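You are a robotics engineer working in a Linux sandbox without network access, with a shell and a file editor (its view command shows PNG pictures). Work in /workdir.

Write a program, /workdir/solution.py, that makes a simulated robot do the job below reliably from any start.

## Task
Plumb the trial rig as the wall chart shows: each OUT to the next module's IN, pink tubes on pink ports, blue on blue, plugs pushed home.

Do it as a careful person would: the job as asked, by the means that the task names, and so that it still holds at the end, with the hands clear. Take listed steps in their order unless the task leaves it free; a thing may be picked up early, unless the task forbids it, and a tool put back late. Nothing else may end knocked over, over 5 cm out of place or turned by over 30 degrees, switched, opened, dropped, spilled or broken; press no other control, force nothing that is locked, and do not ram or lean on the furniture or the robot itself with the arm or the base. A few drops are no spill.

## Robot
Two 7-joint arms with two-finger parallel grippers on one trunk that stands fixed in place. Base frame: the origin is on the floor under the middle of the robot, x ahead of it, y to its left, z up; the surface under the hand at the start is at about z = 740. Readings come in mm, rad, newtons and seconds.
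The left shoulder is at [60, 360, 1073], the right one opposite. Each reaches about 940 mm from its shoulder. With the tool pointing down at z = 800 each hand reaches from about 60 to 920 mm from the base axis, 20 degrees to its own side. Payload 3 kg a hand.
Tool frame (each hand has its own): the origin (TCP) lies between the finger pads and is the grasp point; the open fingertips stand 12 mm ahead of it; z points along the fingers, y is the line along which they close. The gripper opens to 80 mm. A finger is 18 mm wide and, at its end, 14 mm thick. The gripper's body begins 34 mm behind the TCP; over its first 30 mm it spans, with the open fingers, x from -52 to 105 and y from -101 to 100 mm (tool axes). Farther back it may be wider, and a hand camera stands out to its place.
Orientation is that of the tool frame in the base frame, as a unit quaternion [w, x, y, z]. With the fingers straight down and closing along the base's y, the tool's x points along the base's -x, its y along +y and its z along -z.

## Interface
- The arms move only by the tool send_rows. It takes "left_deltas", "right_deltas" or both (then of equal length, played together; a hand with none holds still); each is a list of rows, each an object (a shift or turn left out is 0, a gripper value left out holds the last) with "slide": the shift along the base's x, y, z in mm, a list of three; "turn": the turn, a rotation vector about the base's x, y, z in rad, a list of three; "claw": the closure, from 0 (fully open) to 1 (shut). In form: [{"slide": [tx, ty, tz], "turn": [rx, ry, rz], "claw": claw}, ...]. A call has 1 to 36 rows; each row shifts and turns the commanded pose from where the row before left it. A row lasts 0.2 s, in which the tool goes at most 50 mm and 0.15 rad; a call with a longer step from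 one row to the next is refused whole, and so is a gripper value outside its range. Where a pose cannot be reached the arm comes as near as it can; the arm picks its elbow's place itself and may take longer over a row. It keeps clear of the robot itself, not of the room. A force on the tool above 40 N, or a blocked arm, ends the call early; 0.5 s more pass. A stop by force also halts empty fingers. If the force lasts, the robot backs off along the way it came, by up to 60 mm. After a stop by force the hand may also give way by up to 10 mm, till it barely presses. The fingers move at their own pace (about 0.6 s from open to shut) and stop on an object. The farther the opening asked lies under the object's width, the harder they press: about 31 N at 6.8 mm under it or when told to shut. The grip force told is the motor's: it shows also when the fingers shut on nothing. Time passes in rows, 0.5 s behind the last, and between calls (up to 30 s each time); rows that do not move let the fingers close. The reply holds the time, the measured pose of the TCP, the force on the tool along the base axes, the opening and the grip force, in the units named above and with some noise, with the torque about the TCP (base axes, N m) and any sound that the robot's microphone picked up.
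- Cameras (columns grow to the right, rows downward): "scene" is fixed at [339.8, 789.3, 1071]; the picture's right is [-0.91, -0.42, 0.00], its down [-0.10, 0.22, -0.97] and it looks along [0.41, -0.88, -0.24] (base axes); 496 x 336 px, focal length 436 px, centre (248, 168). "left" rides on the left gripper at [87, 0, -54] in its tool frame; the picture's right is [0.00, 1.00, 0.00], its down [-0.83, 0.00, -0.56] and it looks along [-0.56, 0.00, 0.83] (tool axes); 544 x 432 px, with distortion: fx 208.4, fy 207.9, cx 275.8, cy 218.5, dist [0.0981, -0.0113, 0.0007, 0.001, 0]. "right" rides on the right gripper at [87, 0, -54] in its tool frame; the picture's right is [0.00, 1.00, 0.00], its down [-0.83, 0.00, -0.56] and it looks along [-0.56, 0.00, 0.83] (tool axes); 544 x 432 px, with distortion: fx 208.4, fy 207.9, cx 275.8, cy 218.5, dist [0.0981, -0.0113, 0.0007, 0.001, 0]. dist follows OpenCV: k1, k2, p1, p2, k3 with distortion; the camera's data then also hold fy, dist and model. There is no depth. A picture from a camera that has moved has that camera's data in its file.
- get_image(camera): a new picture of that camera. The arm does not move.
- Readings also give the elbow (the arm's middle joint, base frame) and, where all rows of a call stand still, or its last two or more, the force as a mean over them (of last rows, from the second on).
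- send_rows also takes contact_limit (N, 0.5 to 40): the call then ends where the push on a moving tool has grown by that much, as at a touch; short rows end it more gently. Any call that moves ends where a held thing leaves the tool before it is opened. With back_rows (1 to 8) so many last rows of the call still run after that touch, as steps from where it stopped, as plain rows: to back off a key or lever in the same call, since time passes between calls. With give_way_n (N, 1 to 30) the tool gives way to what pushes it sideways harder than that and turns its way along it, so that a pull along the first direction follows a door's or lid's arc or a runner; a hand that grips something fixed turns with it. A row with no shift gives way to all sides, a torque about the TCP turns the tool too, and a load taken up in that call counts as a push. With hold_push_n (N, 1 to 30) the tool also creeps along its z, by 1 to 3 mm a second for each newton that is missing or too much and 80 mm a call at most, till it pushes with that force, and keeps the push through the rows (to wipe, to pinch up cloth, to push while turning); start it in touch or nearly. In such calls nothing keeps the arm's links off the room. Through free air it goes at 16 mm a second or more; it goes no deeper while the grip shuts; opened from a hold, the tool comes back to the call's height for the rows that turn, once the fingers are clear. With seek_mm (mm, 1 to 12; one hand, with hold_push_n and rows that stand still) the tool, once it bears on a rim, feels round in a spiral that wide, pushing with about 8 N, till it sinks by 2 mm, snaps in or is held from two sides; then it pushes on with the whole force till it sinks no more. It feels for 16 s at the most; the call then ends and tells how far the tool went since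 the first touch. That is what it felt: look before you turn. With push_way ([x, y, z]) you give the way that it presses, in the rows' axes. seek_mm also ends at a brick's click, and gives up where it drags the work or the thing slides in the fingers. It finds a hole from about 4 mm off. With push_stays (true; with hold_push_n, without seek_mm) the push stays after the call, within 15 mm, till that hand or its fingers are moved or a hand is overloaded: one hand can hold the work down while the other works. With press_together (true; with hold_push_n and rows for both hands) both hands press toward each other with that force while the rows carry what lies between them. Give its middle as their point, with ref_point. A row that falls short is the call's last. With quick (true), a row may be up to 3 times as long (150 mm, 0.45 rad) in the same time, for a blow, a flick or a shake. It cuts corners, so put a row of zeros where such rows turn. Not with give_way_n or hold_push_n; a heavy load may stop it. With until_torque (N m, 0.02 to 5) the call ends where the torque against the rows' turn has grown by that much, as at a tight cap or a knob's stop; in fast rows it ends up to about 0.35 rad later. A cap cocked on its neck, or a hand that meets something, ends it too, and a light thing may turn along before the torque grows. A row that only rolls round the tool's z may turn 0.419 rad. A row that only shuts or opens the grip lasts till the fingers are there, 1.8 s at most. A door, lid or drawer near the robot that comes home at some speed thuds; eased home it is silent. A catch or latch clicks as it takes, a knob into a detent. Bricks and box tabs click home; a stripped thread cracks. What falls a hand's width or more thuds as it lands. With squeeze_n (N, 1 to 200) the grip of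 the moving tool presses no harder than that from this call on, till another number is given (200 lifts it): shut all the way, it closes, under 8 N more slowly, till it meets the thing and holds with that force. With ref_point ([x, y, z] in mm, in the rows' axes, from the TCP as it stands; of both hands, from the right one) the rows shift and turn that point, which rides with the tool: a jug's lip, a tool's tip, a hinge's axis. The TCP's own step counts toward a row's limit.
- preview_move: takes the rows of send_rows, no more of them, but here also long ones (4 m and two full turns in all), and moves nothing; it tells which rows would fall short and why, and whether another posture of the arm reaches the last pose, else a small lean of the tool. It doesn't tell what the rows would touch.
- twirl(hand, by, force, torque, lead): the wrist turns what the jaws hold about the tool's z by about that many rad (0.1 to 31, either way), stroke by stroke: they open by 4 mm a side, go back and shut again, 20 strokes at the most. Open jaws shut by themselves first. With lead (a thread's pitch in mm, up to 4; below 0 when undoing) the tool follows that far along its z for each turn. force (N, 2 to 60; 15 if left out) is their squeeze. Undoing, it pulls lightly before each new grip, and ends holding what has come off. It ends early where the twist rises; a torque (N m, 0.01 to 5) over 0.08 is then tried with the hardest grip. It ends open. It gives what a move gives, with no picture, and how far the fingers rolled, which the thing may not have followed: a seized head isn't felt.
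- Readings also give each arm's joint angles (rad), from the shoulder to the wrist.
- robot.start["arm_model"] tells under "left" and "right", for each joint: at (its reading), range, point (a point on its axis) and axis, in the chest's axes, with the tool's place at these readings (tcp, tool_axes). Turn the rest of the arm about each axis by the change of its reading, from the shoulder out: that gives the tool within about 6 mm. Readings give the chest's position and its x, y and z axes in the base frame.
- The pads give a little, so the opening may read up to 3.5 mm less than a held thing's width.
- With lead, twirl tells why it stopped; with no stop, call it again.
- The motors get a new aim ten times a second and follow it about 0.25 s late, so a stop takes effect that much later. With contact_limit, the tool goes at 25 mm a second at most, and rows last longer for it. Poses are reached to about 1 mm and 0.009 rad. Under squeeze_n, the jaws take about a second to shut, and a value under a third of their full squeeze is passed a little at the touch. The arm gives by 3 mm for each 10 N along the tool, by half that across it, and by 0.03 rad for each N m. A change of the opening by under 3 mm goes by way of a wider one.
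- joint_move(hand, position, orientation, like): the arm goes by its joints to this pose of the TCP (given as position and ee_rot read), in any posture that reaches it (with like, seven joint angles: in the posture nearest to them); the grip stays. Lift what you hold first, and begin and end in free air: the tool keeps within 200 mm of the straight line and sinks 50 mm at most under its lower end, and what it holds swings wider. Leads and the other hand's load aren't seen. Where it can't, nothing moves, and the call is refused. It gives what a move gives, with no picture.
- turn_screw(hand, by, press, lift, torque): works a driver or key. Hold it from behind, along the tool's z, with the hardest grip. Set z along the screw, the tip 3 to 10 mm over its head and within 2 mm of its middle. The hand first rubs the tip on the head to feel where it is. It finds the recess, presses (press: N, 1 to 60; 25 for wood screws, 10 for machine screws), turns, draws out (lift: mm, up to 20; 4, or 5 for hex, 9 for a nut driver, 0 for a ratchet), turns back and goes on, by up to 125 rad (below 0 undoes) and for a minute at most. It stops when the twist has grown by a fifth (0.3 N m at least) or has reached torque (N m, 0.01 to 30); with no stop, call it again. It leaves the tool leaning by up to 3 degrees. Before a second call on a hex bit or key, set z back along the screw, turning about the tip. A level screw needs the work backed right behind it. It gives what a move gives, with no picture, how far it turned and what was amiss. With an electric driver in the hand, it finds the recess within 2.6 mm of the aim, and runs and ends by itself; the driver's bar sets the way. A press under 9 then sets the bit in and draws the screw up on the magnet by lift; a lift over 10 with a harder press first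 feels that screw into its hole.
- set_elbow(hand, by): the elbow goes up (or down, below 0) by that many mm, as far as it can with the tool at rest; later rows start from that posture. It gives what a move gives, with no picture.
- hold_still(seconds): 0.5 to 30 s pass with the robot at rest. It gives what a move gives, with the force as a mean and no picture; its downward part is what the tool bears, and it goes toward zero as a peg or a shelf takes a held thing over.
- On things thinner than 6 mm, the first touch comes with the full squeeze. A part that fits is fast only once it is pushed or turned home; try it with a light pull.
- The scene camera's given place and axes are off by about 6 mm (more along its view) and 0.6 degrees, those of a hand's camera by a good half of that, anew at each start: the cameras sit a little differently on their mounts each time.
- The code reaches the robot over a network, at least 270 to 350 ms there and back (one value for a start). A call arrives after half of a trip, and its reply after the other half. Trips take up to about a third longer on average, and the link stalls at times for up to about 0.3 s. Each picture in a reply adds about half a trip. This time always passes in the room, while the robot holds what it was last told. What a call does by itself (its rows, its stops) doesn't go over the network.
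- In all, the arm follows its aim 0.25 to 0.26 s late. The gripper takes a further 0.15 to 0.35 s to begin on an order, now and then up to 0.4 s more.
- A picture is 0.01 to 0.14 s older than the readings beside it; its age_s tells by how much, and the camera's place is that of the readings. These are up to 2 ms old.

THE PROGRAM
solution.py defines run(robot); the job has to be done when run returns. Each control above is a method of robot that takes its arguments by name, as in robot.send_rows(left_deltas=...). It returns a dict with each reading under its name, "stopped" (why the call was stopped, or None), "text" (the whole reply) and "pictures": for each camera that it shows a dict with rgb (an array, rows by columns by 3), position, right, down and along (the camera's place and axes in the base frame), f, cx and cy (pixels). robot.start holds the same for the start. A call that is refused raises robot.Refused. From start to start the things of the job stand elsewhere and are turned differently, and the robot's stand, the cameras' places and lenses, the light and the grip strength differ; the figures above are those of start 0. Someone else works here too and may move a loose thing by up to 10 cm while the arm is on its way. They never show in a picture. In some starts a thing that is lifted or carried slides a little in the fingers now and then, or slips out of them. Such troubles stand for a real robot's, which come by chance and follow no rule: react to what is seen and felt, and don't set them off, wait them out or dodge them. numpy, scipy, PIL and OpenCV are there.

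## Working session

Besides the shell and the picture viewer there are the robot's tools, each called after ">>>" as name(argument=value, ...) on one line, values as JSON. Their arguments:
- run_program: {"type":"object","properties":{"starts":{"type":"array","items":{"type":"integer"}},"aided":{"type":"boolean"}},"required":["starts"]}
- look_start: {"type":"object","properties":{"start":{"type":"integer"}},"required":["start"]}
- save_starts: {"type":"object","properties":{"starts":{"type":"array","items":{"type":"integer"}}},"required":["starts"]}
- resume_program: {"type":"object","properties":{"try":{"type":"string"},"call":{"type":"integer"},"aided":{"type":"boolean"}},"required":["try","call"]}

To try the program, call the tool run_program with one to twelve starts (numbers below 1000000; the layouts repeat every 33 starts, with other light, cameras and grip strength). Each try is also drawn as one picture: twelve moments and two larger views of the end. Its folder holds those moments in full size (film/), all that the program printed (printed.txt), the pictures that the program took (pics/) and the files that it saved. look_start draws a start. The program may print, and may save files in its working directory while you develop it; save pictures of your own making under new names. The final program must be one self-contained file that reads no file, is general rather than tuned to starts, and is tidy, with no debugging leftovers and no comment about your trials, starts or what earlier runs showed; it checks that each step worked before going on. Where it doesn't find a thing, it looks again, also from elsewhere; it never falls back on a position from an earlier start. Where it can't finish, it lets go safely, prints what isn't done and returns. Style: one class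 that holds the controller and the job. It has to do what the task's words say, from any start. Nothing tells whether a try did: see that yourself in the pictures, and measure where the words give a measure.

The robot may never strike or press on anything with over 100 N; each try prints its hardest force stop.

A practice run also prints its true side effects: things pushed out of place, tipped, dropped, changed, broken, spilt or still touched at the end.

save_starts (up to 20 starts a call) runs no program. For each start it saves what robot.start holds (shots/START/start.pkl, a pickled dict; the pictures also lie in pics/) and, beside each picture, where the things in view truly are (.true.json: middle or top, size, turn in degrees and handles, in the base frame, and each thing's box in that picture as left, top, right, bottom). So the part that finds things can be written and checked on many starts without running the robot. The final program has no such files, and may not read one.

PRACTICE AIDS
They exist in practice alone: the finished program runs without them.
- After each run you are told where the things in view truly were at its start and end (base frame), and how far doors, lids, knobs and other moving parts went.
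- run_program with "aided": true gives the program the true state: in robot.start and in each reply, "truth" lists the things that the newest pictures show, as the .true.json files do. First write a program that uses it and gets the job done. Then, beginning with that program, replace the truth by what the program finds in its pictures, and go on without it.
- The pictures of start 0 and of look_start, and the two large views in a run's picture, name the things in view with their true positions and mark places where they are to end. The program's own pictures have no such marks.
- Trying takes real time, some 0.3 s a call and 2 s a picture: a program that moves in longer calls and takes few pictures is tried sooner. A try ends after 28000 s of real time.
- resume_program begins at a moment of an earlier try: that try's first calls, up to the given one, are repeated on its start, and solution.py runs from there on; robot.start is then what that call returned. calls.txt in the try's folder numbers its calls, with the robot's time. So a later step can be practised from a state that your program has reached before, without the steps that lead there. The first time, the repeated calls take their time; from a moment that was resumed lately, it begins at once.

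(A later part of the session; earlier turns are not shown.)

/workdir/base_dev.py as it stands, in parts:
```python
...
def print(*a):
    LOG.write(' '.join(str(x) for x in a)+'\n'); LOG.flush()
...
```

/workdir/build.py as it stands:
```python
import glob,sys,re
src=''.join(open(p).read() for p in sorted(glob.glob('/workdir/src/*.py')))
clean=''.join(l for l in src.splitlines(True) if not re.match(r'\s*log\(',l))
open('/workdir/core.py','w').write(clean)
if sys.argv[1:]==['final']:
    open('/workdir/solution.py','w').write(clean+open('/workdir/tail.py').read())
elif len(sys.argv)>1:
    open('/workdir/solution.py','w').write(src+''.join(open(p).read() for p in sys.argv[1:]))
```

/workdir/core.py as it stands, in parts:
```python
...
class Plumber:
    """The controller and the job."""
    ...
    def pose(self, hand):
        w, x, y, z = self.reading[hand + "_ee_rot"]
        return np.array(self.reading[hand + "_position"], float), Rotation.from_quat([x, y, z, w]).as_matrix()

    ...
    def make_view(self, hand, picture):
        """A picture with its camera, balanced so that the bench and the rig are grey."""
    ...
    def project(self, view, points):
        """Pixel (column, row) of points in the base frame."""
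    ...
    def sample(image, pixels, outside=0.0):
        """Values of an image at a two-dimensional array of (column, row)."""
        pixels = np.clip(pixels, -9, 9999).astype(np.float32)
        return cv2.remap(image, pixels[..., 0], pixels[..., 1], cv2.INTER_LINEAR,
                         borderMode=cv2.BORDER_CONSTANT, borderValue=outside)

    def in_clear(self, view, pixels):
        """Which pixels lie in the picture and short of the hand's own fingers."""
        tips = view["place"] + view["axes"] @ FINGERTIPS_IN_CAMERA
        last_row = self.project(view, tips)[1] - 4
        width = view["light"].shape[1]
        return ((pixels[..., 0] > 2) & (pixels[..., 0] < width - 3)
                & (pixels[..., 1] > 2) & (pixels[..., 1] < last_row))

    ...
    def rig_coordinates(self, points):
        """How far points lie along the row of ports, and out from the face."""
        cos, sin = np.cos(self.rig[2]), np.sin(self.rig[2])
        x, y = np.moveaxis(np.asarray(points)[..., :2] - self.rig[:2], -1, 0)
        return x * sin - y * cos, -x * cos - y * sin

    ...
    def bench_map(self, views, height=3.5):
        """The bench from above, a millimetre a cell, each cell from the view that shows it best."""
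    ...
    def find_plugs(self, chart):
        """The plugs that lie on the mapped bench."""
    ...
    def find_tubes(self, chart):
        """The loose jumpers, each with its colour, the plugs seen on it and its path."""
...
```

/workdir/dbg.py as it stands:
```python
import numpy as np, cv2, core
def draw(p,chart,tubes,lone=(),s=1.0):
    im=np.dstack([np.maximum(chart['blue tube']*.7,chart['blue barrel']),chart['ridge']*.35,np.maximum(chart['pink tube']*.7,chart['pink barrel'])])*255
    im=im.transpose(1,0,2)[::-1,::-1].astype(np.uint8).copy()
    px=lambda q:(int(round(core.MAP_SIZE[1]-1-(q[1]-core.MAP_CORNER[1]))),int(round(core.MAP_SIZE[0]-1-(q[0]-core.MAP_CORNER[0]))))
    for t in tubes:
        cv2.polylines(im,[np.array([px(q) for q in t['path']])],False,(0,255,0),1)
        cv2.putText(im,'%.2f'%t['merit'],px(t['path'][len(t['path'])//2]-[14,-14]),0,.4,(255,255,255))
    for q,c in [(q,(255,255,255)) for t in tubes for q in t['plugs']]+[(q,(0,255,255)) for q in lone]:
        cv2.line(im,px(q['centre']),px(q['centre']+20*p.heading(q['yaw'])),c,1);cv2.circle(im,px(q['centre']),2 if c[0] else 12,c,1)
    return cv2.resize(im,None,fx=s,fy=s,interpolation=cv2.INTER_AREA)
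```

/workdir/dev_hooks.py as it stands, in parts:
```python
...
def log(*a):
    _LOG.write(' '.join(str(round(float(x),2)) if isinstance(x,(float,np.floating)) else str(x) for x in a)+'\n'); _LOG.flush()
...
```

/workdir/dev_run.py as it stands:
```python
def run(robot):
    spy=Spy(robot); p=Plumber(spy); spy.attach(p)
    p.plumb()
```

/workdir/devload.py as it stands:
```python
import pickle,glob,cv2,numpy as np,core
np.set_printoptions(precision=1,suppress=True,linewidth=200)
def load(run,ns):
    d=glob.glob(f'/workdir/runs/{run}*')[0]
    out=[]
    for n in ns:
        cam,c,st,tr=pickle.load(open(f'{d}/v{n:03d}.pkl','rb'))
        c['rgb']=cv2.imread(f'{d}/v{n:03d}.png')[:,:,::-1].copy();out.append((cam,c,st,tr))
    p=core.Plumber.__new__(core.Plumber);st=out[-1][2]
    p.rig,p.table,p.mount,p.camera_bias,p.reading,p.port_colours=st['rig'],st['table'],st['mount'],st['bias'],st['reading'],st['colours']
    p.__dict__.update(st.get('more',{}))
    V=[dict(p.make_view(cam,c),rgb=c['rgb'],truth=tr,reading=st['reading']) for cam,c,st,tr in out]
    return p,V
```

```bash
cd /workdir; cp -r src src_v1; grep -v '^  #' runs/014_start2/log.txt | grep -E 'CONNECT|park|survey|other' | cut -c1-200 | head -70; grep -n -B6 -A3 -i 'above 40\|force on the tool was\|blocked' runs/014_start2/log.txt | cut -c1-200 | head -40; cat runs/014_start*/log.txt | grep '^  #' | grep -o 'stopped in row.*' | sed 's/row [0-9]*//' | cut -c1-70 | sort | uniq -c
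```

```text
CONNECT 0 2
  survey [('p', 2, 503, 225), ('b', 2, 581, 197), ('b', 2, 412, 180), ('p', 2, 317, 164), ('b', 2, 265, 131), ('p', 2, 135, 148), ('p', 2, 26, 132), ('b', 2, 101, 127)]
  park 0.16 [599.4  64.6 752.9] -> [400.   0.] 1.0
  survey [('p', 2, 503, 226), ('b', 2, 581, 197), ('p', 2, 318, 164), ('b', 2, 412, 180), ('p', 2, 213, 361), ('b', 2, 266, 131), ('b', 2, 101, 127), ('p', 2, 25, 133)]
  park 0.11 [621.  145.  752.9] -> [400.  80.] -1.0
  survey [('p', 2, 503, 226), ('b', 2, 580, 197), ('p', 2, 317, 164), ('b', 2, 412, 180), ('p', 2, 213, 360), ('b', 2, 265, 132), ('p', 2, 26, 133)]
  survey [('p', 2, 213, 359), ('p', 2, 503, 225), ('b', 2, 581, 197), ('p', 2, 317, 163), ('b', 2, 265, 132), ('p', 2, 26, 133), ('b', 2, 118, 354), ('b', 2, 412, 181)]
  park 0.27 [602.3 218.8 752.9] -> [400. -90.] -1.0
  survey [('p', 2, 213, 360), ('p', 2, 290, 360), ('b', 2, 581, 197), ('p', 2, 503, 225), ('p', 2, 317, 163), ('b', 2, 119, 354), ('b', 2, 266, 132), ('b', 2, 412, 181)]
  park 0.02 [399.5 -22.4 752.9] -> [ 400. -170.] 1.0
  survey [('b', 2, 581, 197), ('p', 2, 290, 360), ('p', 2, 503, 225), ('p', 2, 317, 164), ('b', 2, 266, 132), ('b', 2, 119, 353), ('p', 2, 387, 366), ('b', 2, 412, 180)]
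  park 0.06 [ 597.4 -119.4  752.9] -> [400.  10.] 1.0
  survey [('p', 2, 203, 359), ('b', 2, 581, 197), ('p', 2, 290, 360), ('b', 2, 265, 132), ('p', 2, 503, 226), ('b', 2, 119, 354), ('p', 2, 386, 366), ('b', 2, 412, 180)]
  park 0.02 [399.9 -10.6 752.9] -> [400. 180.] 1.0
  survey [('p', 2, 290, 360), ('b', 2, 265, 132), ('b', 2, 581, 197), ('p', 2, 503, 226), ('p', 2, 33, 350), ('p', 2, 387, 366), ('b', 2, 119, 354), ('b', 2, 412, 181)]
  park 0.11 [402.9 -61.5 752.9] -> [400.  10.] -1.0
  survey [('p', 2, 201, 360), ('b', 2, 265, 131), ('b', 2, 581, 198), ('p', 2, 502, 225), ('p', 2, 33, 350), ('b', 2, 119, 354), ('p', 2, 387, 366), ('b', 2, 412, 181)]
  other ['(pink a108 o91 h6 yaw-65 p0 m0.93)']
CONNECT 1 3
  survey [('b', 2, 581, 197), ('b', 2, 265, 132), ('p', 2, 503, 226), ('p', 2, 33, 350), ('p', 2, 387, 366), ('b', 2, 412, 180)]
  survey [('b', 2, 581, 196), ('p', 2, 502, 225), ('b', 2, 412, 180), ('p', 2, 387, 366), ('p', 2, 33, 350), ('b', 2, 265, 131)]
  survey [('p', 2, 387, 366), ('p', 2, 503, 226), ('b', 2, 581, 197), ('b', 2, 412, 180), ('b', 2, 266, 131), ('p', 2, 34, 350), ('b', 2, 119, 354)]
  other ['(blue a142 o78 h6 yaw-58 p0 m0.94)']
CONNECT 4 6
  survey [('p', 2, 387, 366), ('p', 2, 503, 225), ('b', 2, 413, 180), ('b', 2, 581, 197), ('p', 2, 33, 350), ('b', 2, 119, 354)]
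  other ['(blue a254 o81 h6 yaw-59 p0 m0.94)']
CONNECT 5 7
  survey [('p', 2, 503, 226), ('p', 2, 387, 366), ('b', 2, 581, 197), ('p', 2, 33, 350)]
  survey [('b', 2, 581, 198), ('p', 2, 503, 225), ('b', 2, 119, 353), ('p', 2, 33, 350), ('p', 2, 386, 366)]
  park 0.01 [400.5 157.9 752.9] -> [400.   0.] 1.0
  survey [('p', 2, 214, 358), ('b', 2, 581, 198), ('p', 2, 503, 226), ('b', 2, 119, 354), ('p', 2, 387, 366)]
  park 0.04 [401.5 -20.4 752.9] -> [400. -90.] 1.0
  survey [('b', 2, 581, 197), ('p', 2, 503, 226), ('p', 2, 300, 365), ('p', 2, 387, 366)]
  survey [('p', 2, 300, 365), ('b', 2, 581, 196), ('p', 2, 502, 225), ('p', 2, 387, 366), ('b', 1, 118, 356)]
  other ['(pink a293 o84 h6 yaw-63 p0 m0.95)']
CONNECT 9 10
  survey [('b', 2, 581, 196), ('p', 2, 387, 366), ('p', 2, 503, 225), ('b', 1, 119, 356)]
  park 0.11 [ 542.7 -260.8  752.9] -> [400.   0.] -1.0
  survey [('p', 2, 212, 360), ('b', 2, 581, 196), ('p', 2, 387, 366)]
  survey [('p', 2, 387, 366), ('b', 2, 581, 197), ('p', 2, 213, 359), ('b', 2, 119, 353)]
  park 0.01 [ 579.4 -381.6  752.9] -> [400. -90.] 1.0
  survey [('p', 2, 387, 366), ('b', 2, 303, 362), ('p', 2, 213, 359), ('b', 2, 119, 354)]
  park 0.12 [400.4 -70.9 752.9] -> [400. 180.] -1.0
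  survey [('p', 2, 387, 366), ('p', 2, 213, 360)]
  survey [('p', 2, 213, 359), ('b', 2, 119, 353), ('p', 2, 387, 366), ('b', 2, 32, 349)]
  other ['(blue a439 o87 h6 yaw-64 p-0 m0.97)']
CONNECT 8 11
  survey [('p', 2, 213, 359), ('p', 2, 387, 366), ('b', 2, 118, 353)]
  other ['(pink a405 o93 h6 yaw-66 p-0 m0.97)']
CONNECT 12 14
  survey [('p', 2, 387, 366)]
  survey [('p', 2, 387, 366), ('b', 1, 119, 357)]
  park 0.13 [389.5 110.1 752.9] -> [400.   0.] -1.0
  survey [('p', 2, 387, 366), ('b', 1, 196, 351)]
  park 0.39 [398.6  -0.3 752.9] -> [400. -60.] 1.0
  survey [('p', 2, 387, 366), ('b', 1, 286, 352)]
  park 0.43 [400.1 -58.6 752.9] -> [400.  10.] -1.0
  survey [('p', 2, 387, 366)]
  survey [('p', 2, 387, 366), ('b', 2, 195, 339)]
  park 0.42 [429.7   3.  752.9] -> [400. -60.] 1.0
  survey [('p', 2, 387, 366), ('b', 2, 272, 372)]
  other ['(blue a554 o113 h6 yaw-78 p-0 m0.97)']
CONNECT 13 15
  survey [('p', 2, 387, 366)]
  park 0.01 [ 401.9 -192.9  752.9] -> [400.   0.] 1.0
  survey [('p', 2, 213, 359)]
  park 0.01 [399.7 -21.1 752.9] -> [400.  80.] 1.0
  survey [('p', 2, 133, 356)]
  other ['(pink a596 o111 h6 yaw-77 p-0 m0.96)']
     22 stopped in  (left hand): it sank and bears again, or is held from two 
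     38 stopped in  (left hand): the force on the tool changed by as much as w
     26 stopped in  (right hand): it sank and bears again, or is held from two
     44 stopped in  (right hand): the force on the tool changed by as much as 
      1 stopped in  (right hand): the force on the tool passed its limit at 40
```

View /workdir/runs/014_start2/film.png

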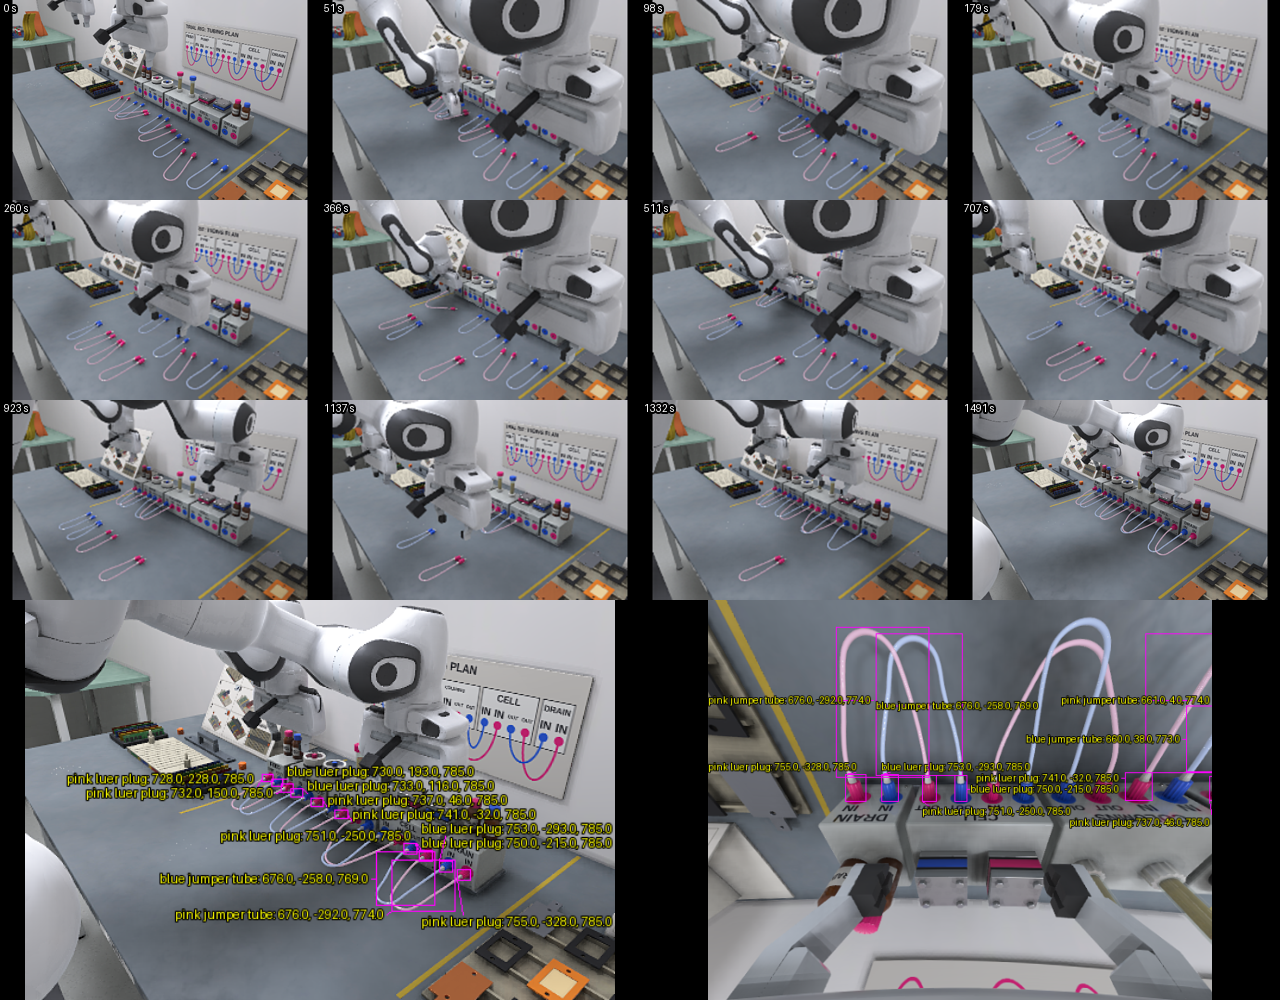

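```bash
cd /workdir; grep -n -B9 -A6 'passed its limit' runs/014_start2/log.txt | cut -c1-190; for s in 0 1 2; do echo == $s; grep -c park runs/014_start$s/log.txt; grep -c survey runs/014_start$s/log.txt;done; grep -h -E '^   (held)' runs/014_start[02]/log.txt | cut -c1-150;  grep -h -E '^   (tint)' runs/014_start*/log.txt | awk '{printf "%s ",$2}'; echo; grep -h -E '^   (gap)' runs/014_start*/log.txt | awk '{printf "%s ",$2}'
```

```text
507-  #392 img left
508-  #393 img right
509-  survey [('p', 2, 387, 366), ('b', 2, 303, 362), ('p', 2, 213, 359), ('b', 2, 119, 354)]
510-  park 0.12 [400.4 -70.9 752.9] -> [400. 180.] -1.0
511-  #394 t884 l [432.6, 497.9, 1021.5] F[0.2, 0.4, 0.6] g79.6
512-  #395 t886 r [400.8, -70.3, 793.4] F[-0.3, 0.5, 0.3] g17.3
513-  #396 img right
514-   tint 5.3
515-  #397 t889 r [401.2, -71.1, 766.9] F[0.6, 0.4, -0.4] g17.3
516:  #398 t892 r [400.6, -72.3, 752.3] F[-0.5, -0.3, -0.2] g17.2 stops so far: 1, the hardest at 40 N stopped in row 10 (right hand): the force on the tool passed its limit at 40 N (the rea
517-   touch [ 0.2 -1.4 -0.6]
518-  #399 t894 r [400.7, -72.3, 752.3] F[-1.5, 0.8, 0.1] g2.6 stops so far: 1, the hardest at 40 N
519-   gap 2.6
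520-  #400 t896 r [400.3, -71.9, 941.4] F[-0.4, 0.3, 0.5] g2.6 stops so far: 1, the hardest at 40 N
521-  #401 t899 r [440.1, 161.9, 941.2] F[-0.8, 0.9, -0.2] g2.6 stops so far: 1, the hardest at 40 N
522-  #402 t902 r [399.7, 202.2, 754.4] F[0.0, -0.7, 0.5] g2.6 stops so far: 1, the hardest at 40 N
== 0
9
17
== 1
8
16
== 2
18
35
   held [-5.  -0.   8.5] -> [-6.4  0.9  2. ] pitch 0.23 37.37 0.77 ['true [-3.9  0.2  9.2] tilt 90']
   held [-5.2 -0.   8.5] -> [-7.   0.3  1.5] pitch -0.22 35.95 0.76 ['true [-5.6  0.1  9.2] tilt 90']
   held [-4.1  0.   8.2] -> [-3.6  0.2  9.3] pitch -0.03 -8.78 0.78 []
   held [-4.9 -0.  10.6] -> [-4.9  0.2 11.3] pitch -0.09 -7.7 0.76 []
   held [-4.1  0.   8.2] -> [-5.7  0.2  1.6] pitch 0.11 35.44 0.73 ['true [-3.2  0.3  8.5] tilt 90']
   held [-4.2  0.   9.8] -> [-6.6  1.   3.9] pitch -0.24 28.71 0.74 ['true [-5.   0.4 10.8] tilt 90']
   held [-4.6 -0.   8.7] -> [-6.   0.2  2.1] pitch -0.0 35.62 0.76 ['true [-4.  -0.6  9.2] tilt 90']
   held [-3.8 -0.  10.4] -> [-5.4  0.7  5.5] pitch -0.04 25.73 0.72 ['true [-4.5 -0.2 10.9] tilt 91']
   held [-5.2 -0.   8.7] -> [-7.1  0.4  1.2] pitch 0.12 39.54 0.75 ['true [-5.3 -0.6  9.4] tilt 90']
   held [-3.9 -0.   8.1] -> [-3.8  0.5  8.9] pitch -0.03 -9.52 0.77 ['true [-4.6  0.3  8.4] tilt 90']
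   held [-3.5  0.   8.2] -> [-5.1  1.   1. ] pitch 0.22 40.53 0.79 []
   held [-4.9 -0.  10.5] -> [-5.   0.7 10.5] pitch 0.21 -1.03 0.83 []
   held [-3.6  0.   8.2] -> [-3.1  0.3  9.6] pitch -0.12 -7.55 0.82 []
   held [-4.9  0.   8.5] -> [-6.9  1.   0.9] pitch -0.1 40.52 0.7 []
   held [-4.2 -0.   8.6] -> [-5.9  0.6  1. ] pitch 0.11 40.01 0.77 ['true [-3.6  0.   7.8] tilt 90']
   held [-4.2 -0.  10.4] -> [-4.4  0.9 10.7] pitch -0.1 -6.09 0.82 ['true [-4.4  0.9 10.6] tilt 90']
   held [-4.2  0.   8.2] -> [-5.3  0.3  3.7] pitch 0.11 24.39 0.71 ['true [-4.9  0.1  9.2] tilt 90']
   held [-4.5  0.   8.3] -> [-6.5  0.1  0.2] pitch 0.12 43.51 0.75 ['true [-5.5 -0.6  9.1] tilt 90']
   held [-4.7  0.   8.2] -> [-6.2  0.7  2.3] pitch 0.08 35.96 0.68 ['true [-5.  -0.2  9.6] tilt 90']
   held [-3.2 -0.  10.1] -> [-3.6  0.  10.4] pitch -0.26 -6.79 0.71 ['true [-4.9  0.1 11.2] tilt 91']
   held [-3.9  0.   8. ] -> [-4.   0.3  8.4] pitch -0.01 -8.04 0.76 []
   held [-4.3 -0.   8.1] -> [-5.4  0.3  4.3] pitch -0.19 22.23 0.68 []
   held [-4.3 -0.   8.2] -> [-5.5  0.7  3.2] pitch 0.33 27.11 0.72 ['true [-4.2  0.   8.9] tilt 90']
   held [-4.1  0.  10.1] -> [-6.2  0.4  2.7] pitch 0.05 41.35 0.76 ['true [-5.  -0.3 10.9] tilt 91']
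   held [-3.4 -0.   7.8] -> [-5.2  0.1  0.3] pitch 0.02 40.47 0.73 []
   held [-4.8 -0.   8.1] -> [-6.9 -0.1  0.5] pitch 0.19 40.62 0.76 []
   held [-4.9  0.   8.3] -> [-6.6  0.3  0.4] pitch 0.01 39.47 0.8 []
   held [-3.5  0.  10.4] -> [-3.3  0.  10.3] pitch -0.04 0.01 0.83 []
   held [-5.3  0.   8.4] -> [-7.2  0.7  0.7] pitch -0.0 40.45 0.73 ['true [-5.   0.6  8.7] tilt 90']
   held [-5.  -0.   8.5] -> [-7.   0.3  0.7] pitch 0.22 42.27 0.75 ['true [-4.9  0.1  9.7] tilt 90']
   held [-5.1  0.   8.2] -> [-6.7 -0.   0.9] pitch 0.22 40.97 0.8 ['true [-5.5 -0.1  9.3] tilt 90']
   held [-5.2 -0.   8.3] -> [-7.  -0.2  0.5] pitch 0.03 41.72 0.77 ['true [-4.9 -0.7  9. ] tilt 90']
11.07 11.05 6.79 6.82 10.76 11.11 10.7 6.73 11.64 5.41 11.24 5.73 11.29 10.92 11.48 5.44 10.78 11.43 4.54 11.35 11.02 11.22 11.24 11.3 10.64 11.33 10.23 7.63 5.3 5.43 4.68 4.69 4.73 11.77 11.19 
2.6 2.4 2.9 11.6 11.0 11.2 10.8 2.4 2.6 11.1 10.9 11.3 10.8 3.0 11.2 11.2 11.1 11.0 2.4 2.5 11.3 11.3 2.5 11.2 10.8 2.6 2.6 2.4 2.5 11.1 11.1 11.2 10.7 2.2 11.2 11.1 11.1 10.7 2.4 11.1 10.8 11.1 10.7 2.4 10.9 10.8 2.3 11.1 10.7 2.7 2.9 2.7 2.9 2.5 2.7 2.5 10.9 10.8 11.2 10.6 11.2 10.9 2.6 2.5 11.1 10.7 2.7 3.0 2.6 11.3 11.1 11.0 10.6 2.3 2.3 2.3 2.8 10.9 11.0 2.5 2.9 11.1 11.1 
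```

```bash
cd /workdir; cat > sv.py <<'E'
import sys,re
from devload import *
import dbg
def surveys(run):
    d=glob.glob(f'/workdir/runs/{run}*')[0]; ns=[];out=[]
    for l in open(d+'/log.txt'):
        if ' img ' in l: ns.append(int(l.split()[0][1:]))
        if l.startswith('  survey'): out.append(ns[-4:])
    return out
if __name__=='__main__':
    S=surveys(sys.argv[1]);ims=[]
    for k in map(int,sys.argv[2].split(',')):
        p,V=load(sys.argv[1],S[k]);ch=p.bench_map(V);T=p.find_tubes(ch)
        P=p.find_plugs(ch)
        print(k,S[k],[(q['colour'][0],q['centre'][:2].round().tolist(),round(q['match'],2)) for q in P])
        ims.append(dbg.draw(p,ch,T,[q for q in P if not any(np.allclose(q['centre'],e['centre']) for t in T for e in t['plugs'])])[120:,70:970])
    if len(ims)%2: ims.append(0*ims[0])
    cv2.imwrite('view/a.png',np.vstack([np.hstack(ims[i:i+2]) for i in range(0,len(ims),2)]))
E
python3 sv.py 014_start2 2,6,10,27
```

```text
2 [51, 52, 54, 55] [('p', [468.0, 9.0], np.float64(0.89)), ('p', [686.0, 219.0], np.float64(0.88)), ('p', [666.0, 253.0], np.float64(0.87)), ('p', [467.0, -24.0], np.float64(0.88)), ('p', [665.0, -130.0], np.float64(0.94)), ('p', [672.0, -91.0], np.float64(0.94)), ('p', [608.0, -242.0], np.float64(0.96)), ('p', [619.0, -280.0], np.float64(0.97)), ('b', [656.0, -168.0], np.float64(0.96)), ('b', [649.0, -342.0], np.float64(0.96)), ('b', [659.0, -207.0], np.float64(0.96)), ('b', [649.0, -381.0], np.float64(0.96)), ('b', [701.0, -50.0], np.float64(0.93)), ('b', [695.0, -12.0], np.float64(0.91)), ('b', [469.0, 108.0], np.float64(0.91)), ('b', [468.0, 96.0], np.float64(0.91))]
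6 [108, 109, 111, 112] [('p', [468.0, 17.0], np.float64(0.91)), ('p', [619.0, -280.0], np.float64(0.97)), ('p', [468.0, -13.0], np.float64(0.93)), ('p', [608.0, -243.0], np.float64(0.96)), ('p', [471.0, -60.0], np.float64(0.95)), ('p', [469.0, -173.0], np.float64(0.92)), ('p', [469.0, -192.0], np.float64(0.9)), ('p', [471.0, -71.0], np.float64(0.94)), ('b', [649.0, -382.0], np.float64(0.98)), ('b', [649.0, -343.0], np.float64(0.98)), ('b', [695.0, -12.0], np.float64(0.94)), ('b', [701.0, -50.0], np.float64(0.94)), ('b', [656.0, -168.0], np.float64(0.94)), ('b', [658.0, -207.0], np.float64(0.94)), ('b', [468.0, 96.0], np.float64(0.94)), ('b', [469.0, 108.0], np.float64(0.94))]
10 [185, 186, 188, 189] [('p', [468.0, 157.0], np.float64(0.92)), ('p', [468.0, 190.0], np.float64(0.91)), ('p', [619.0, -280.0], np.float64(0.94)), ('p', [608.0, -242.0], np.float64(0.93)), ('p', [470.0, -192.0], np.float64(0.9)), ('p', [470.0, -173.0], np.float64(0.9)), ('b', [649.0, -381.0], np.float64(0.94)), ('b', [649.0, -342.0], np.float64(0.94)), ('b', [701.0, -50.0], np.float64(0.93)), ('b', [656.0, -168.0], np.float64(0.93)), ('b', [658.0, -207.0], np.float64(0.93)), ('b', [695.0, -12.0], np.float64(0.91)), ('b', [470.0, 99.0], np.float64(0.9))]
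27 [509, 510, 512, 513] [('p', [470.0, -192.0], np.float64(0.9)), ('p', [469.0, -173.0], np.float64(0.9)), ('b', [479.0, 17.0], np.float64(0.91))]
```

View /workdir/view/a.png

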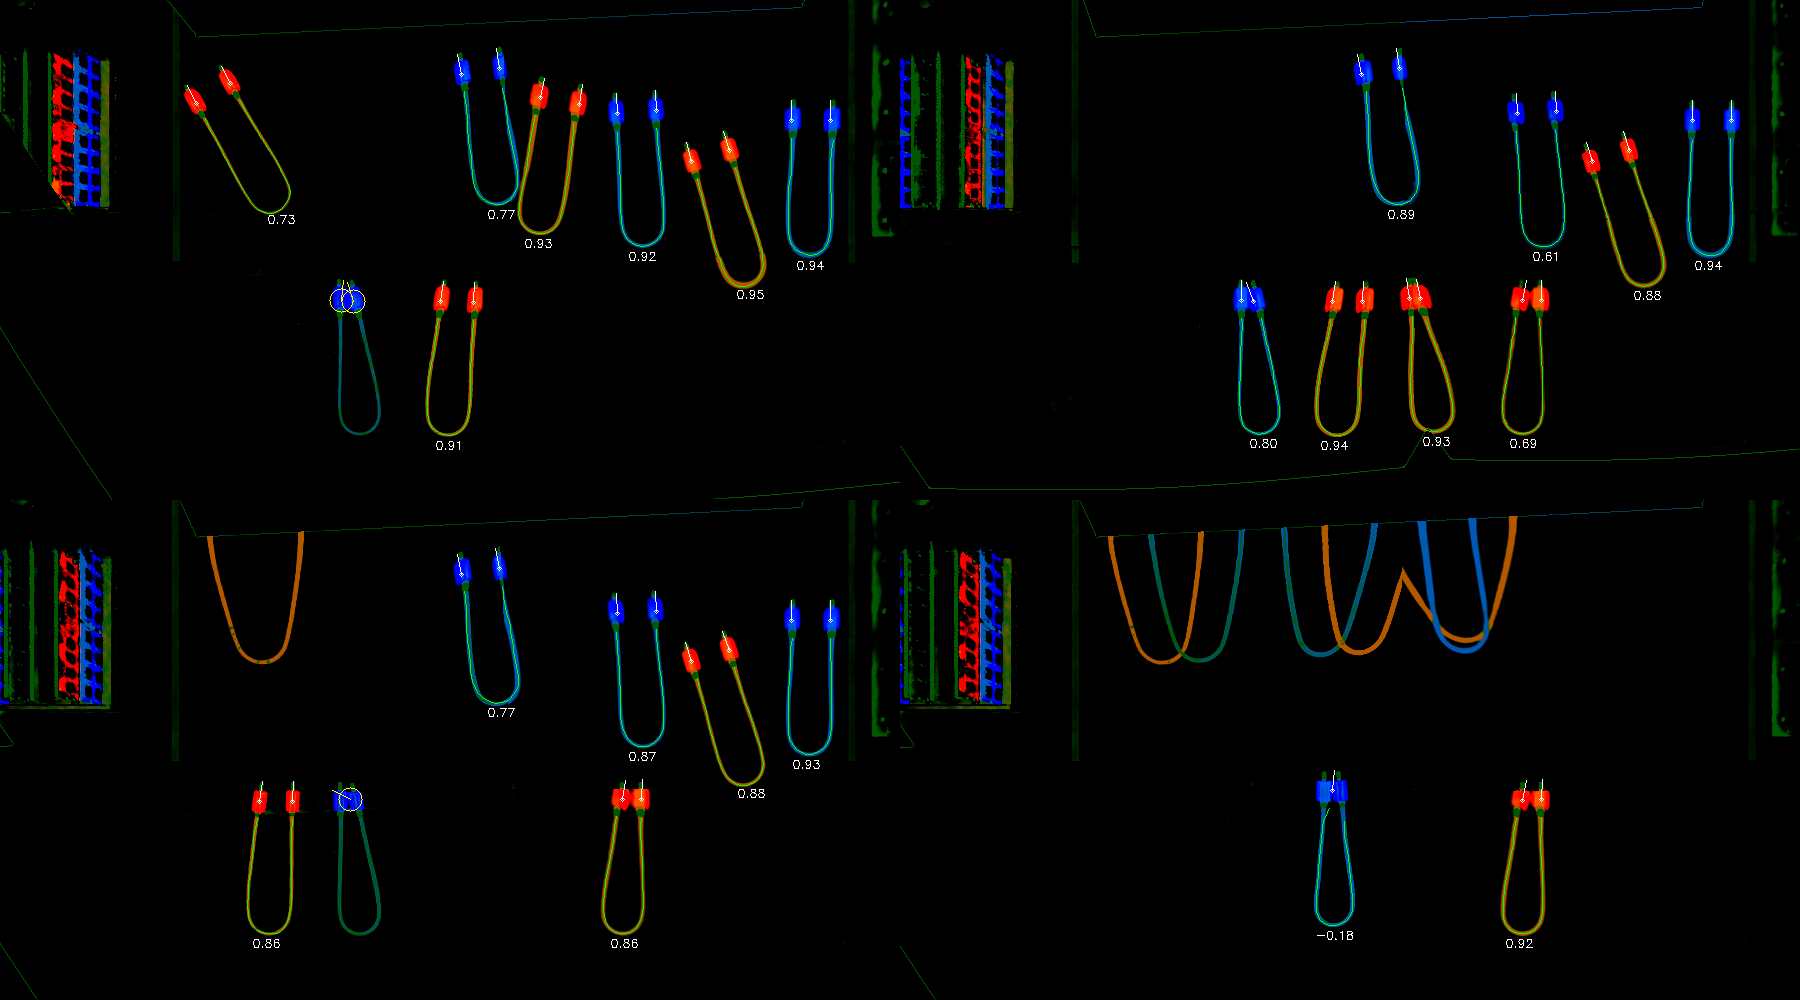

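```bash
cd /workdir; cat > t5.py <<'E'
from common import *
import core
np.set_printoptions(precision=0,suppress=True,linewidth=200)
class Fake: pass
cache=pickle.load(open('rigs.pkl','rb'))
R=[]
for s in range(33):
    r=Fake();r.start=load(s);p=core.Plumber(r);p.rig,p.table,p.mount=cache[s]
    for h in core.HANDS:
        v=p.make_view(h,r.start['pictures'][h])
        L=v['light'];fl=cv2.morphologyEx(cv2.GaussianBlur(L,(0,0),.7),cv2.MORPH_OPEN,np.ones((9,9),np.uint8))
        x,y=np.meshgrid(np.arange(450,720,1.),np.arange(-300,300,1.));px=p.project(v,np.stack([x,y,x*0+743],-1))
        ok=p.in_clear(v,px)&(p.rig_coordinates(np.stack([x,y],-1))[1]>20)
        g=lambda im:p.sample(im,px)[ok]
        ratio=g(L)/(g(fl)+.05);pk=g(cv2.GaussianBlur(v['pink'],(0,0),.6));bl=g(cv2.GaussianBlur(v['blue'],(0,0),.6))
        tube=(ratio>1.25)&(pk<.25)&(bl<.2)
        P=tube&(pk>0.035);B=tube&(pk<0.02);bg=ratio<1.0
        if P.sum()<50 or B.sum()<50: continue
        R.append([s,np.median(pk[P]),np.median(bl[P]),np.median(pk[B]),np.percentile(bl[B],25),np.median(bl[B]),np.percentile(bl[bg],5),np.percentile(bl[bg],95),np.percentile(pk[bg],95),np.median(ratio[B])])
R=np.array(R);print('pinktube:pink,blue | bluetube: pink, blue25, blue50 | bg blue5 blue95 pink95 | ratio')
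for q in (0,10,50,90,100): print(np.percentile(R[:,1:],q,axis=0)*100)
E
python3 t5.py; grep -B1 held runs/014_start2/log.txt | grep img | head -8 | tr '\n' ' '; python3 - <<'E'
from devload import *
ns=[];prev=None
for l in open('runs/014_start2/log.txt'):
    if l.startswith('   held'): ns.append(int(prev.split()[0][1:]))
    prev=l
p,V=load('014_start2',ns[:10])
ims=[]
for v in V:
    p.reading=v['reading'];pl,ax=p.pose(v['hand']);c=p.project(v,pl+ax@[-4.5,0,8.5])
    a,b=np.meshgrid(np.arange(30,-30,-.2),np.arange(36,-36,-.2))
    ims.append(cv2.remap(np.ascontiguousarray(v['rgb'][:,:,::-1]),(c[0]+a).astype('f4'),(c[1]+b).astype('f4'),cv2.INTER_CUBIC))
cv2.imwrite('view/a.png',np.vstack([np.hstack(ims[:5]),np.hstack(ims[5:])]))
E
```

```text
pinktube:pink,blue | bluetube: pink, blue25, blue50 | bg blue5 blue95 pink95 | ratio
[  6.  -6.  -3.  -0.   3.  -3.   1.  -0. 132.]
[  6.  -6.  -2.   2.   4.  -2.   2.   0. 136.]
[  7.  -5.  -1.   4.   5.  -1.   3.   1. 145.]
[  8.  -4.  -1.   6.   6.   1.   4.   2. 156.]
[  8.  -3.  -0.   7.   8.   2.   6.   3. 162.]
  #157 img left   #172 img left   #206 img left   #221 img left   #243 img left   #258 img left   #326 img left   #342 img right 
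```

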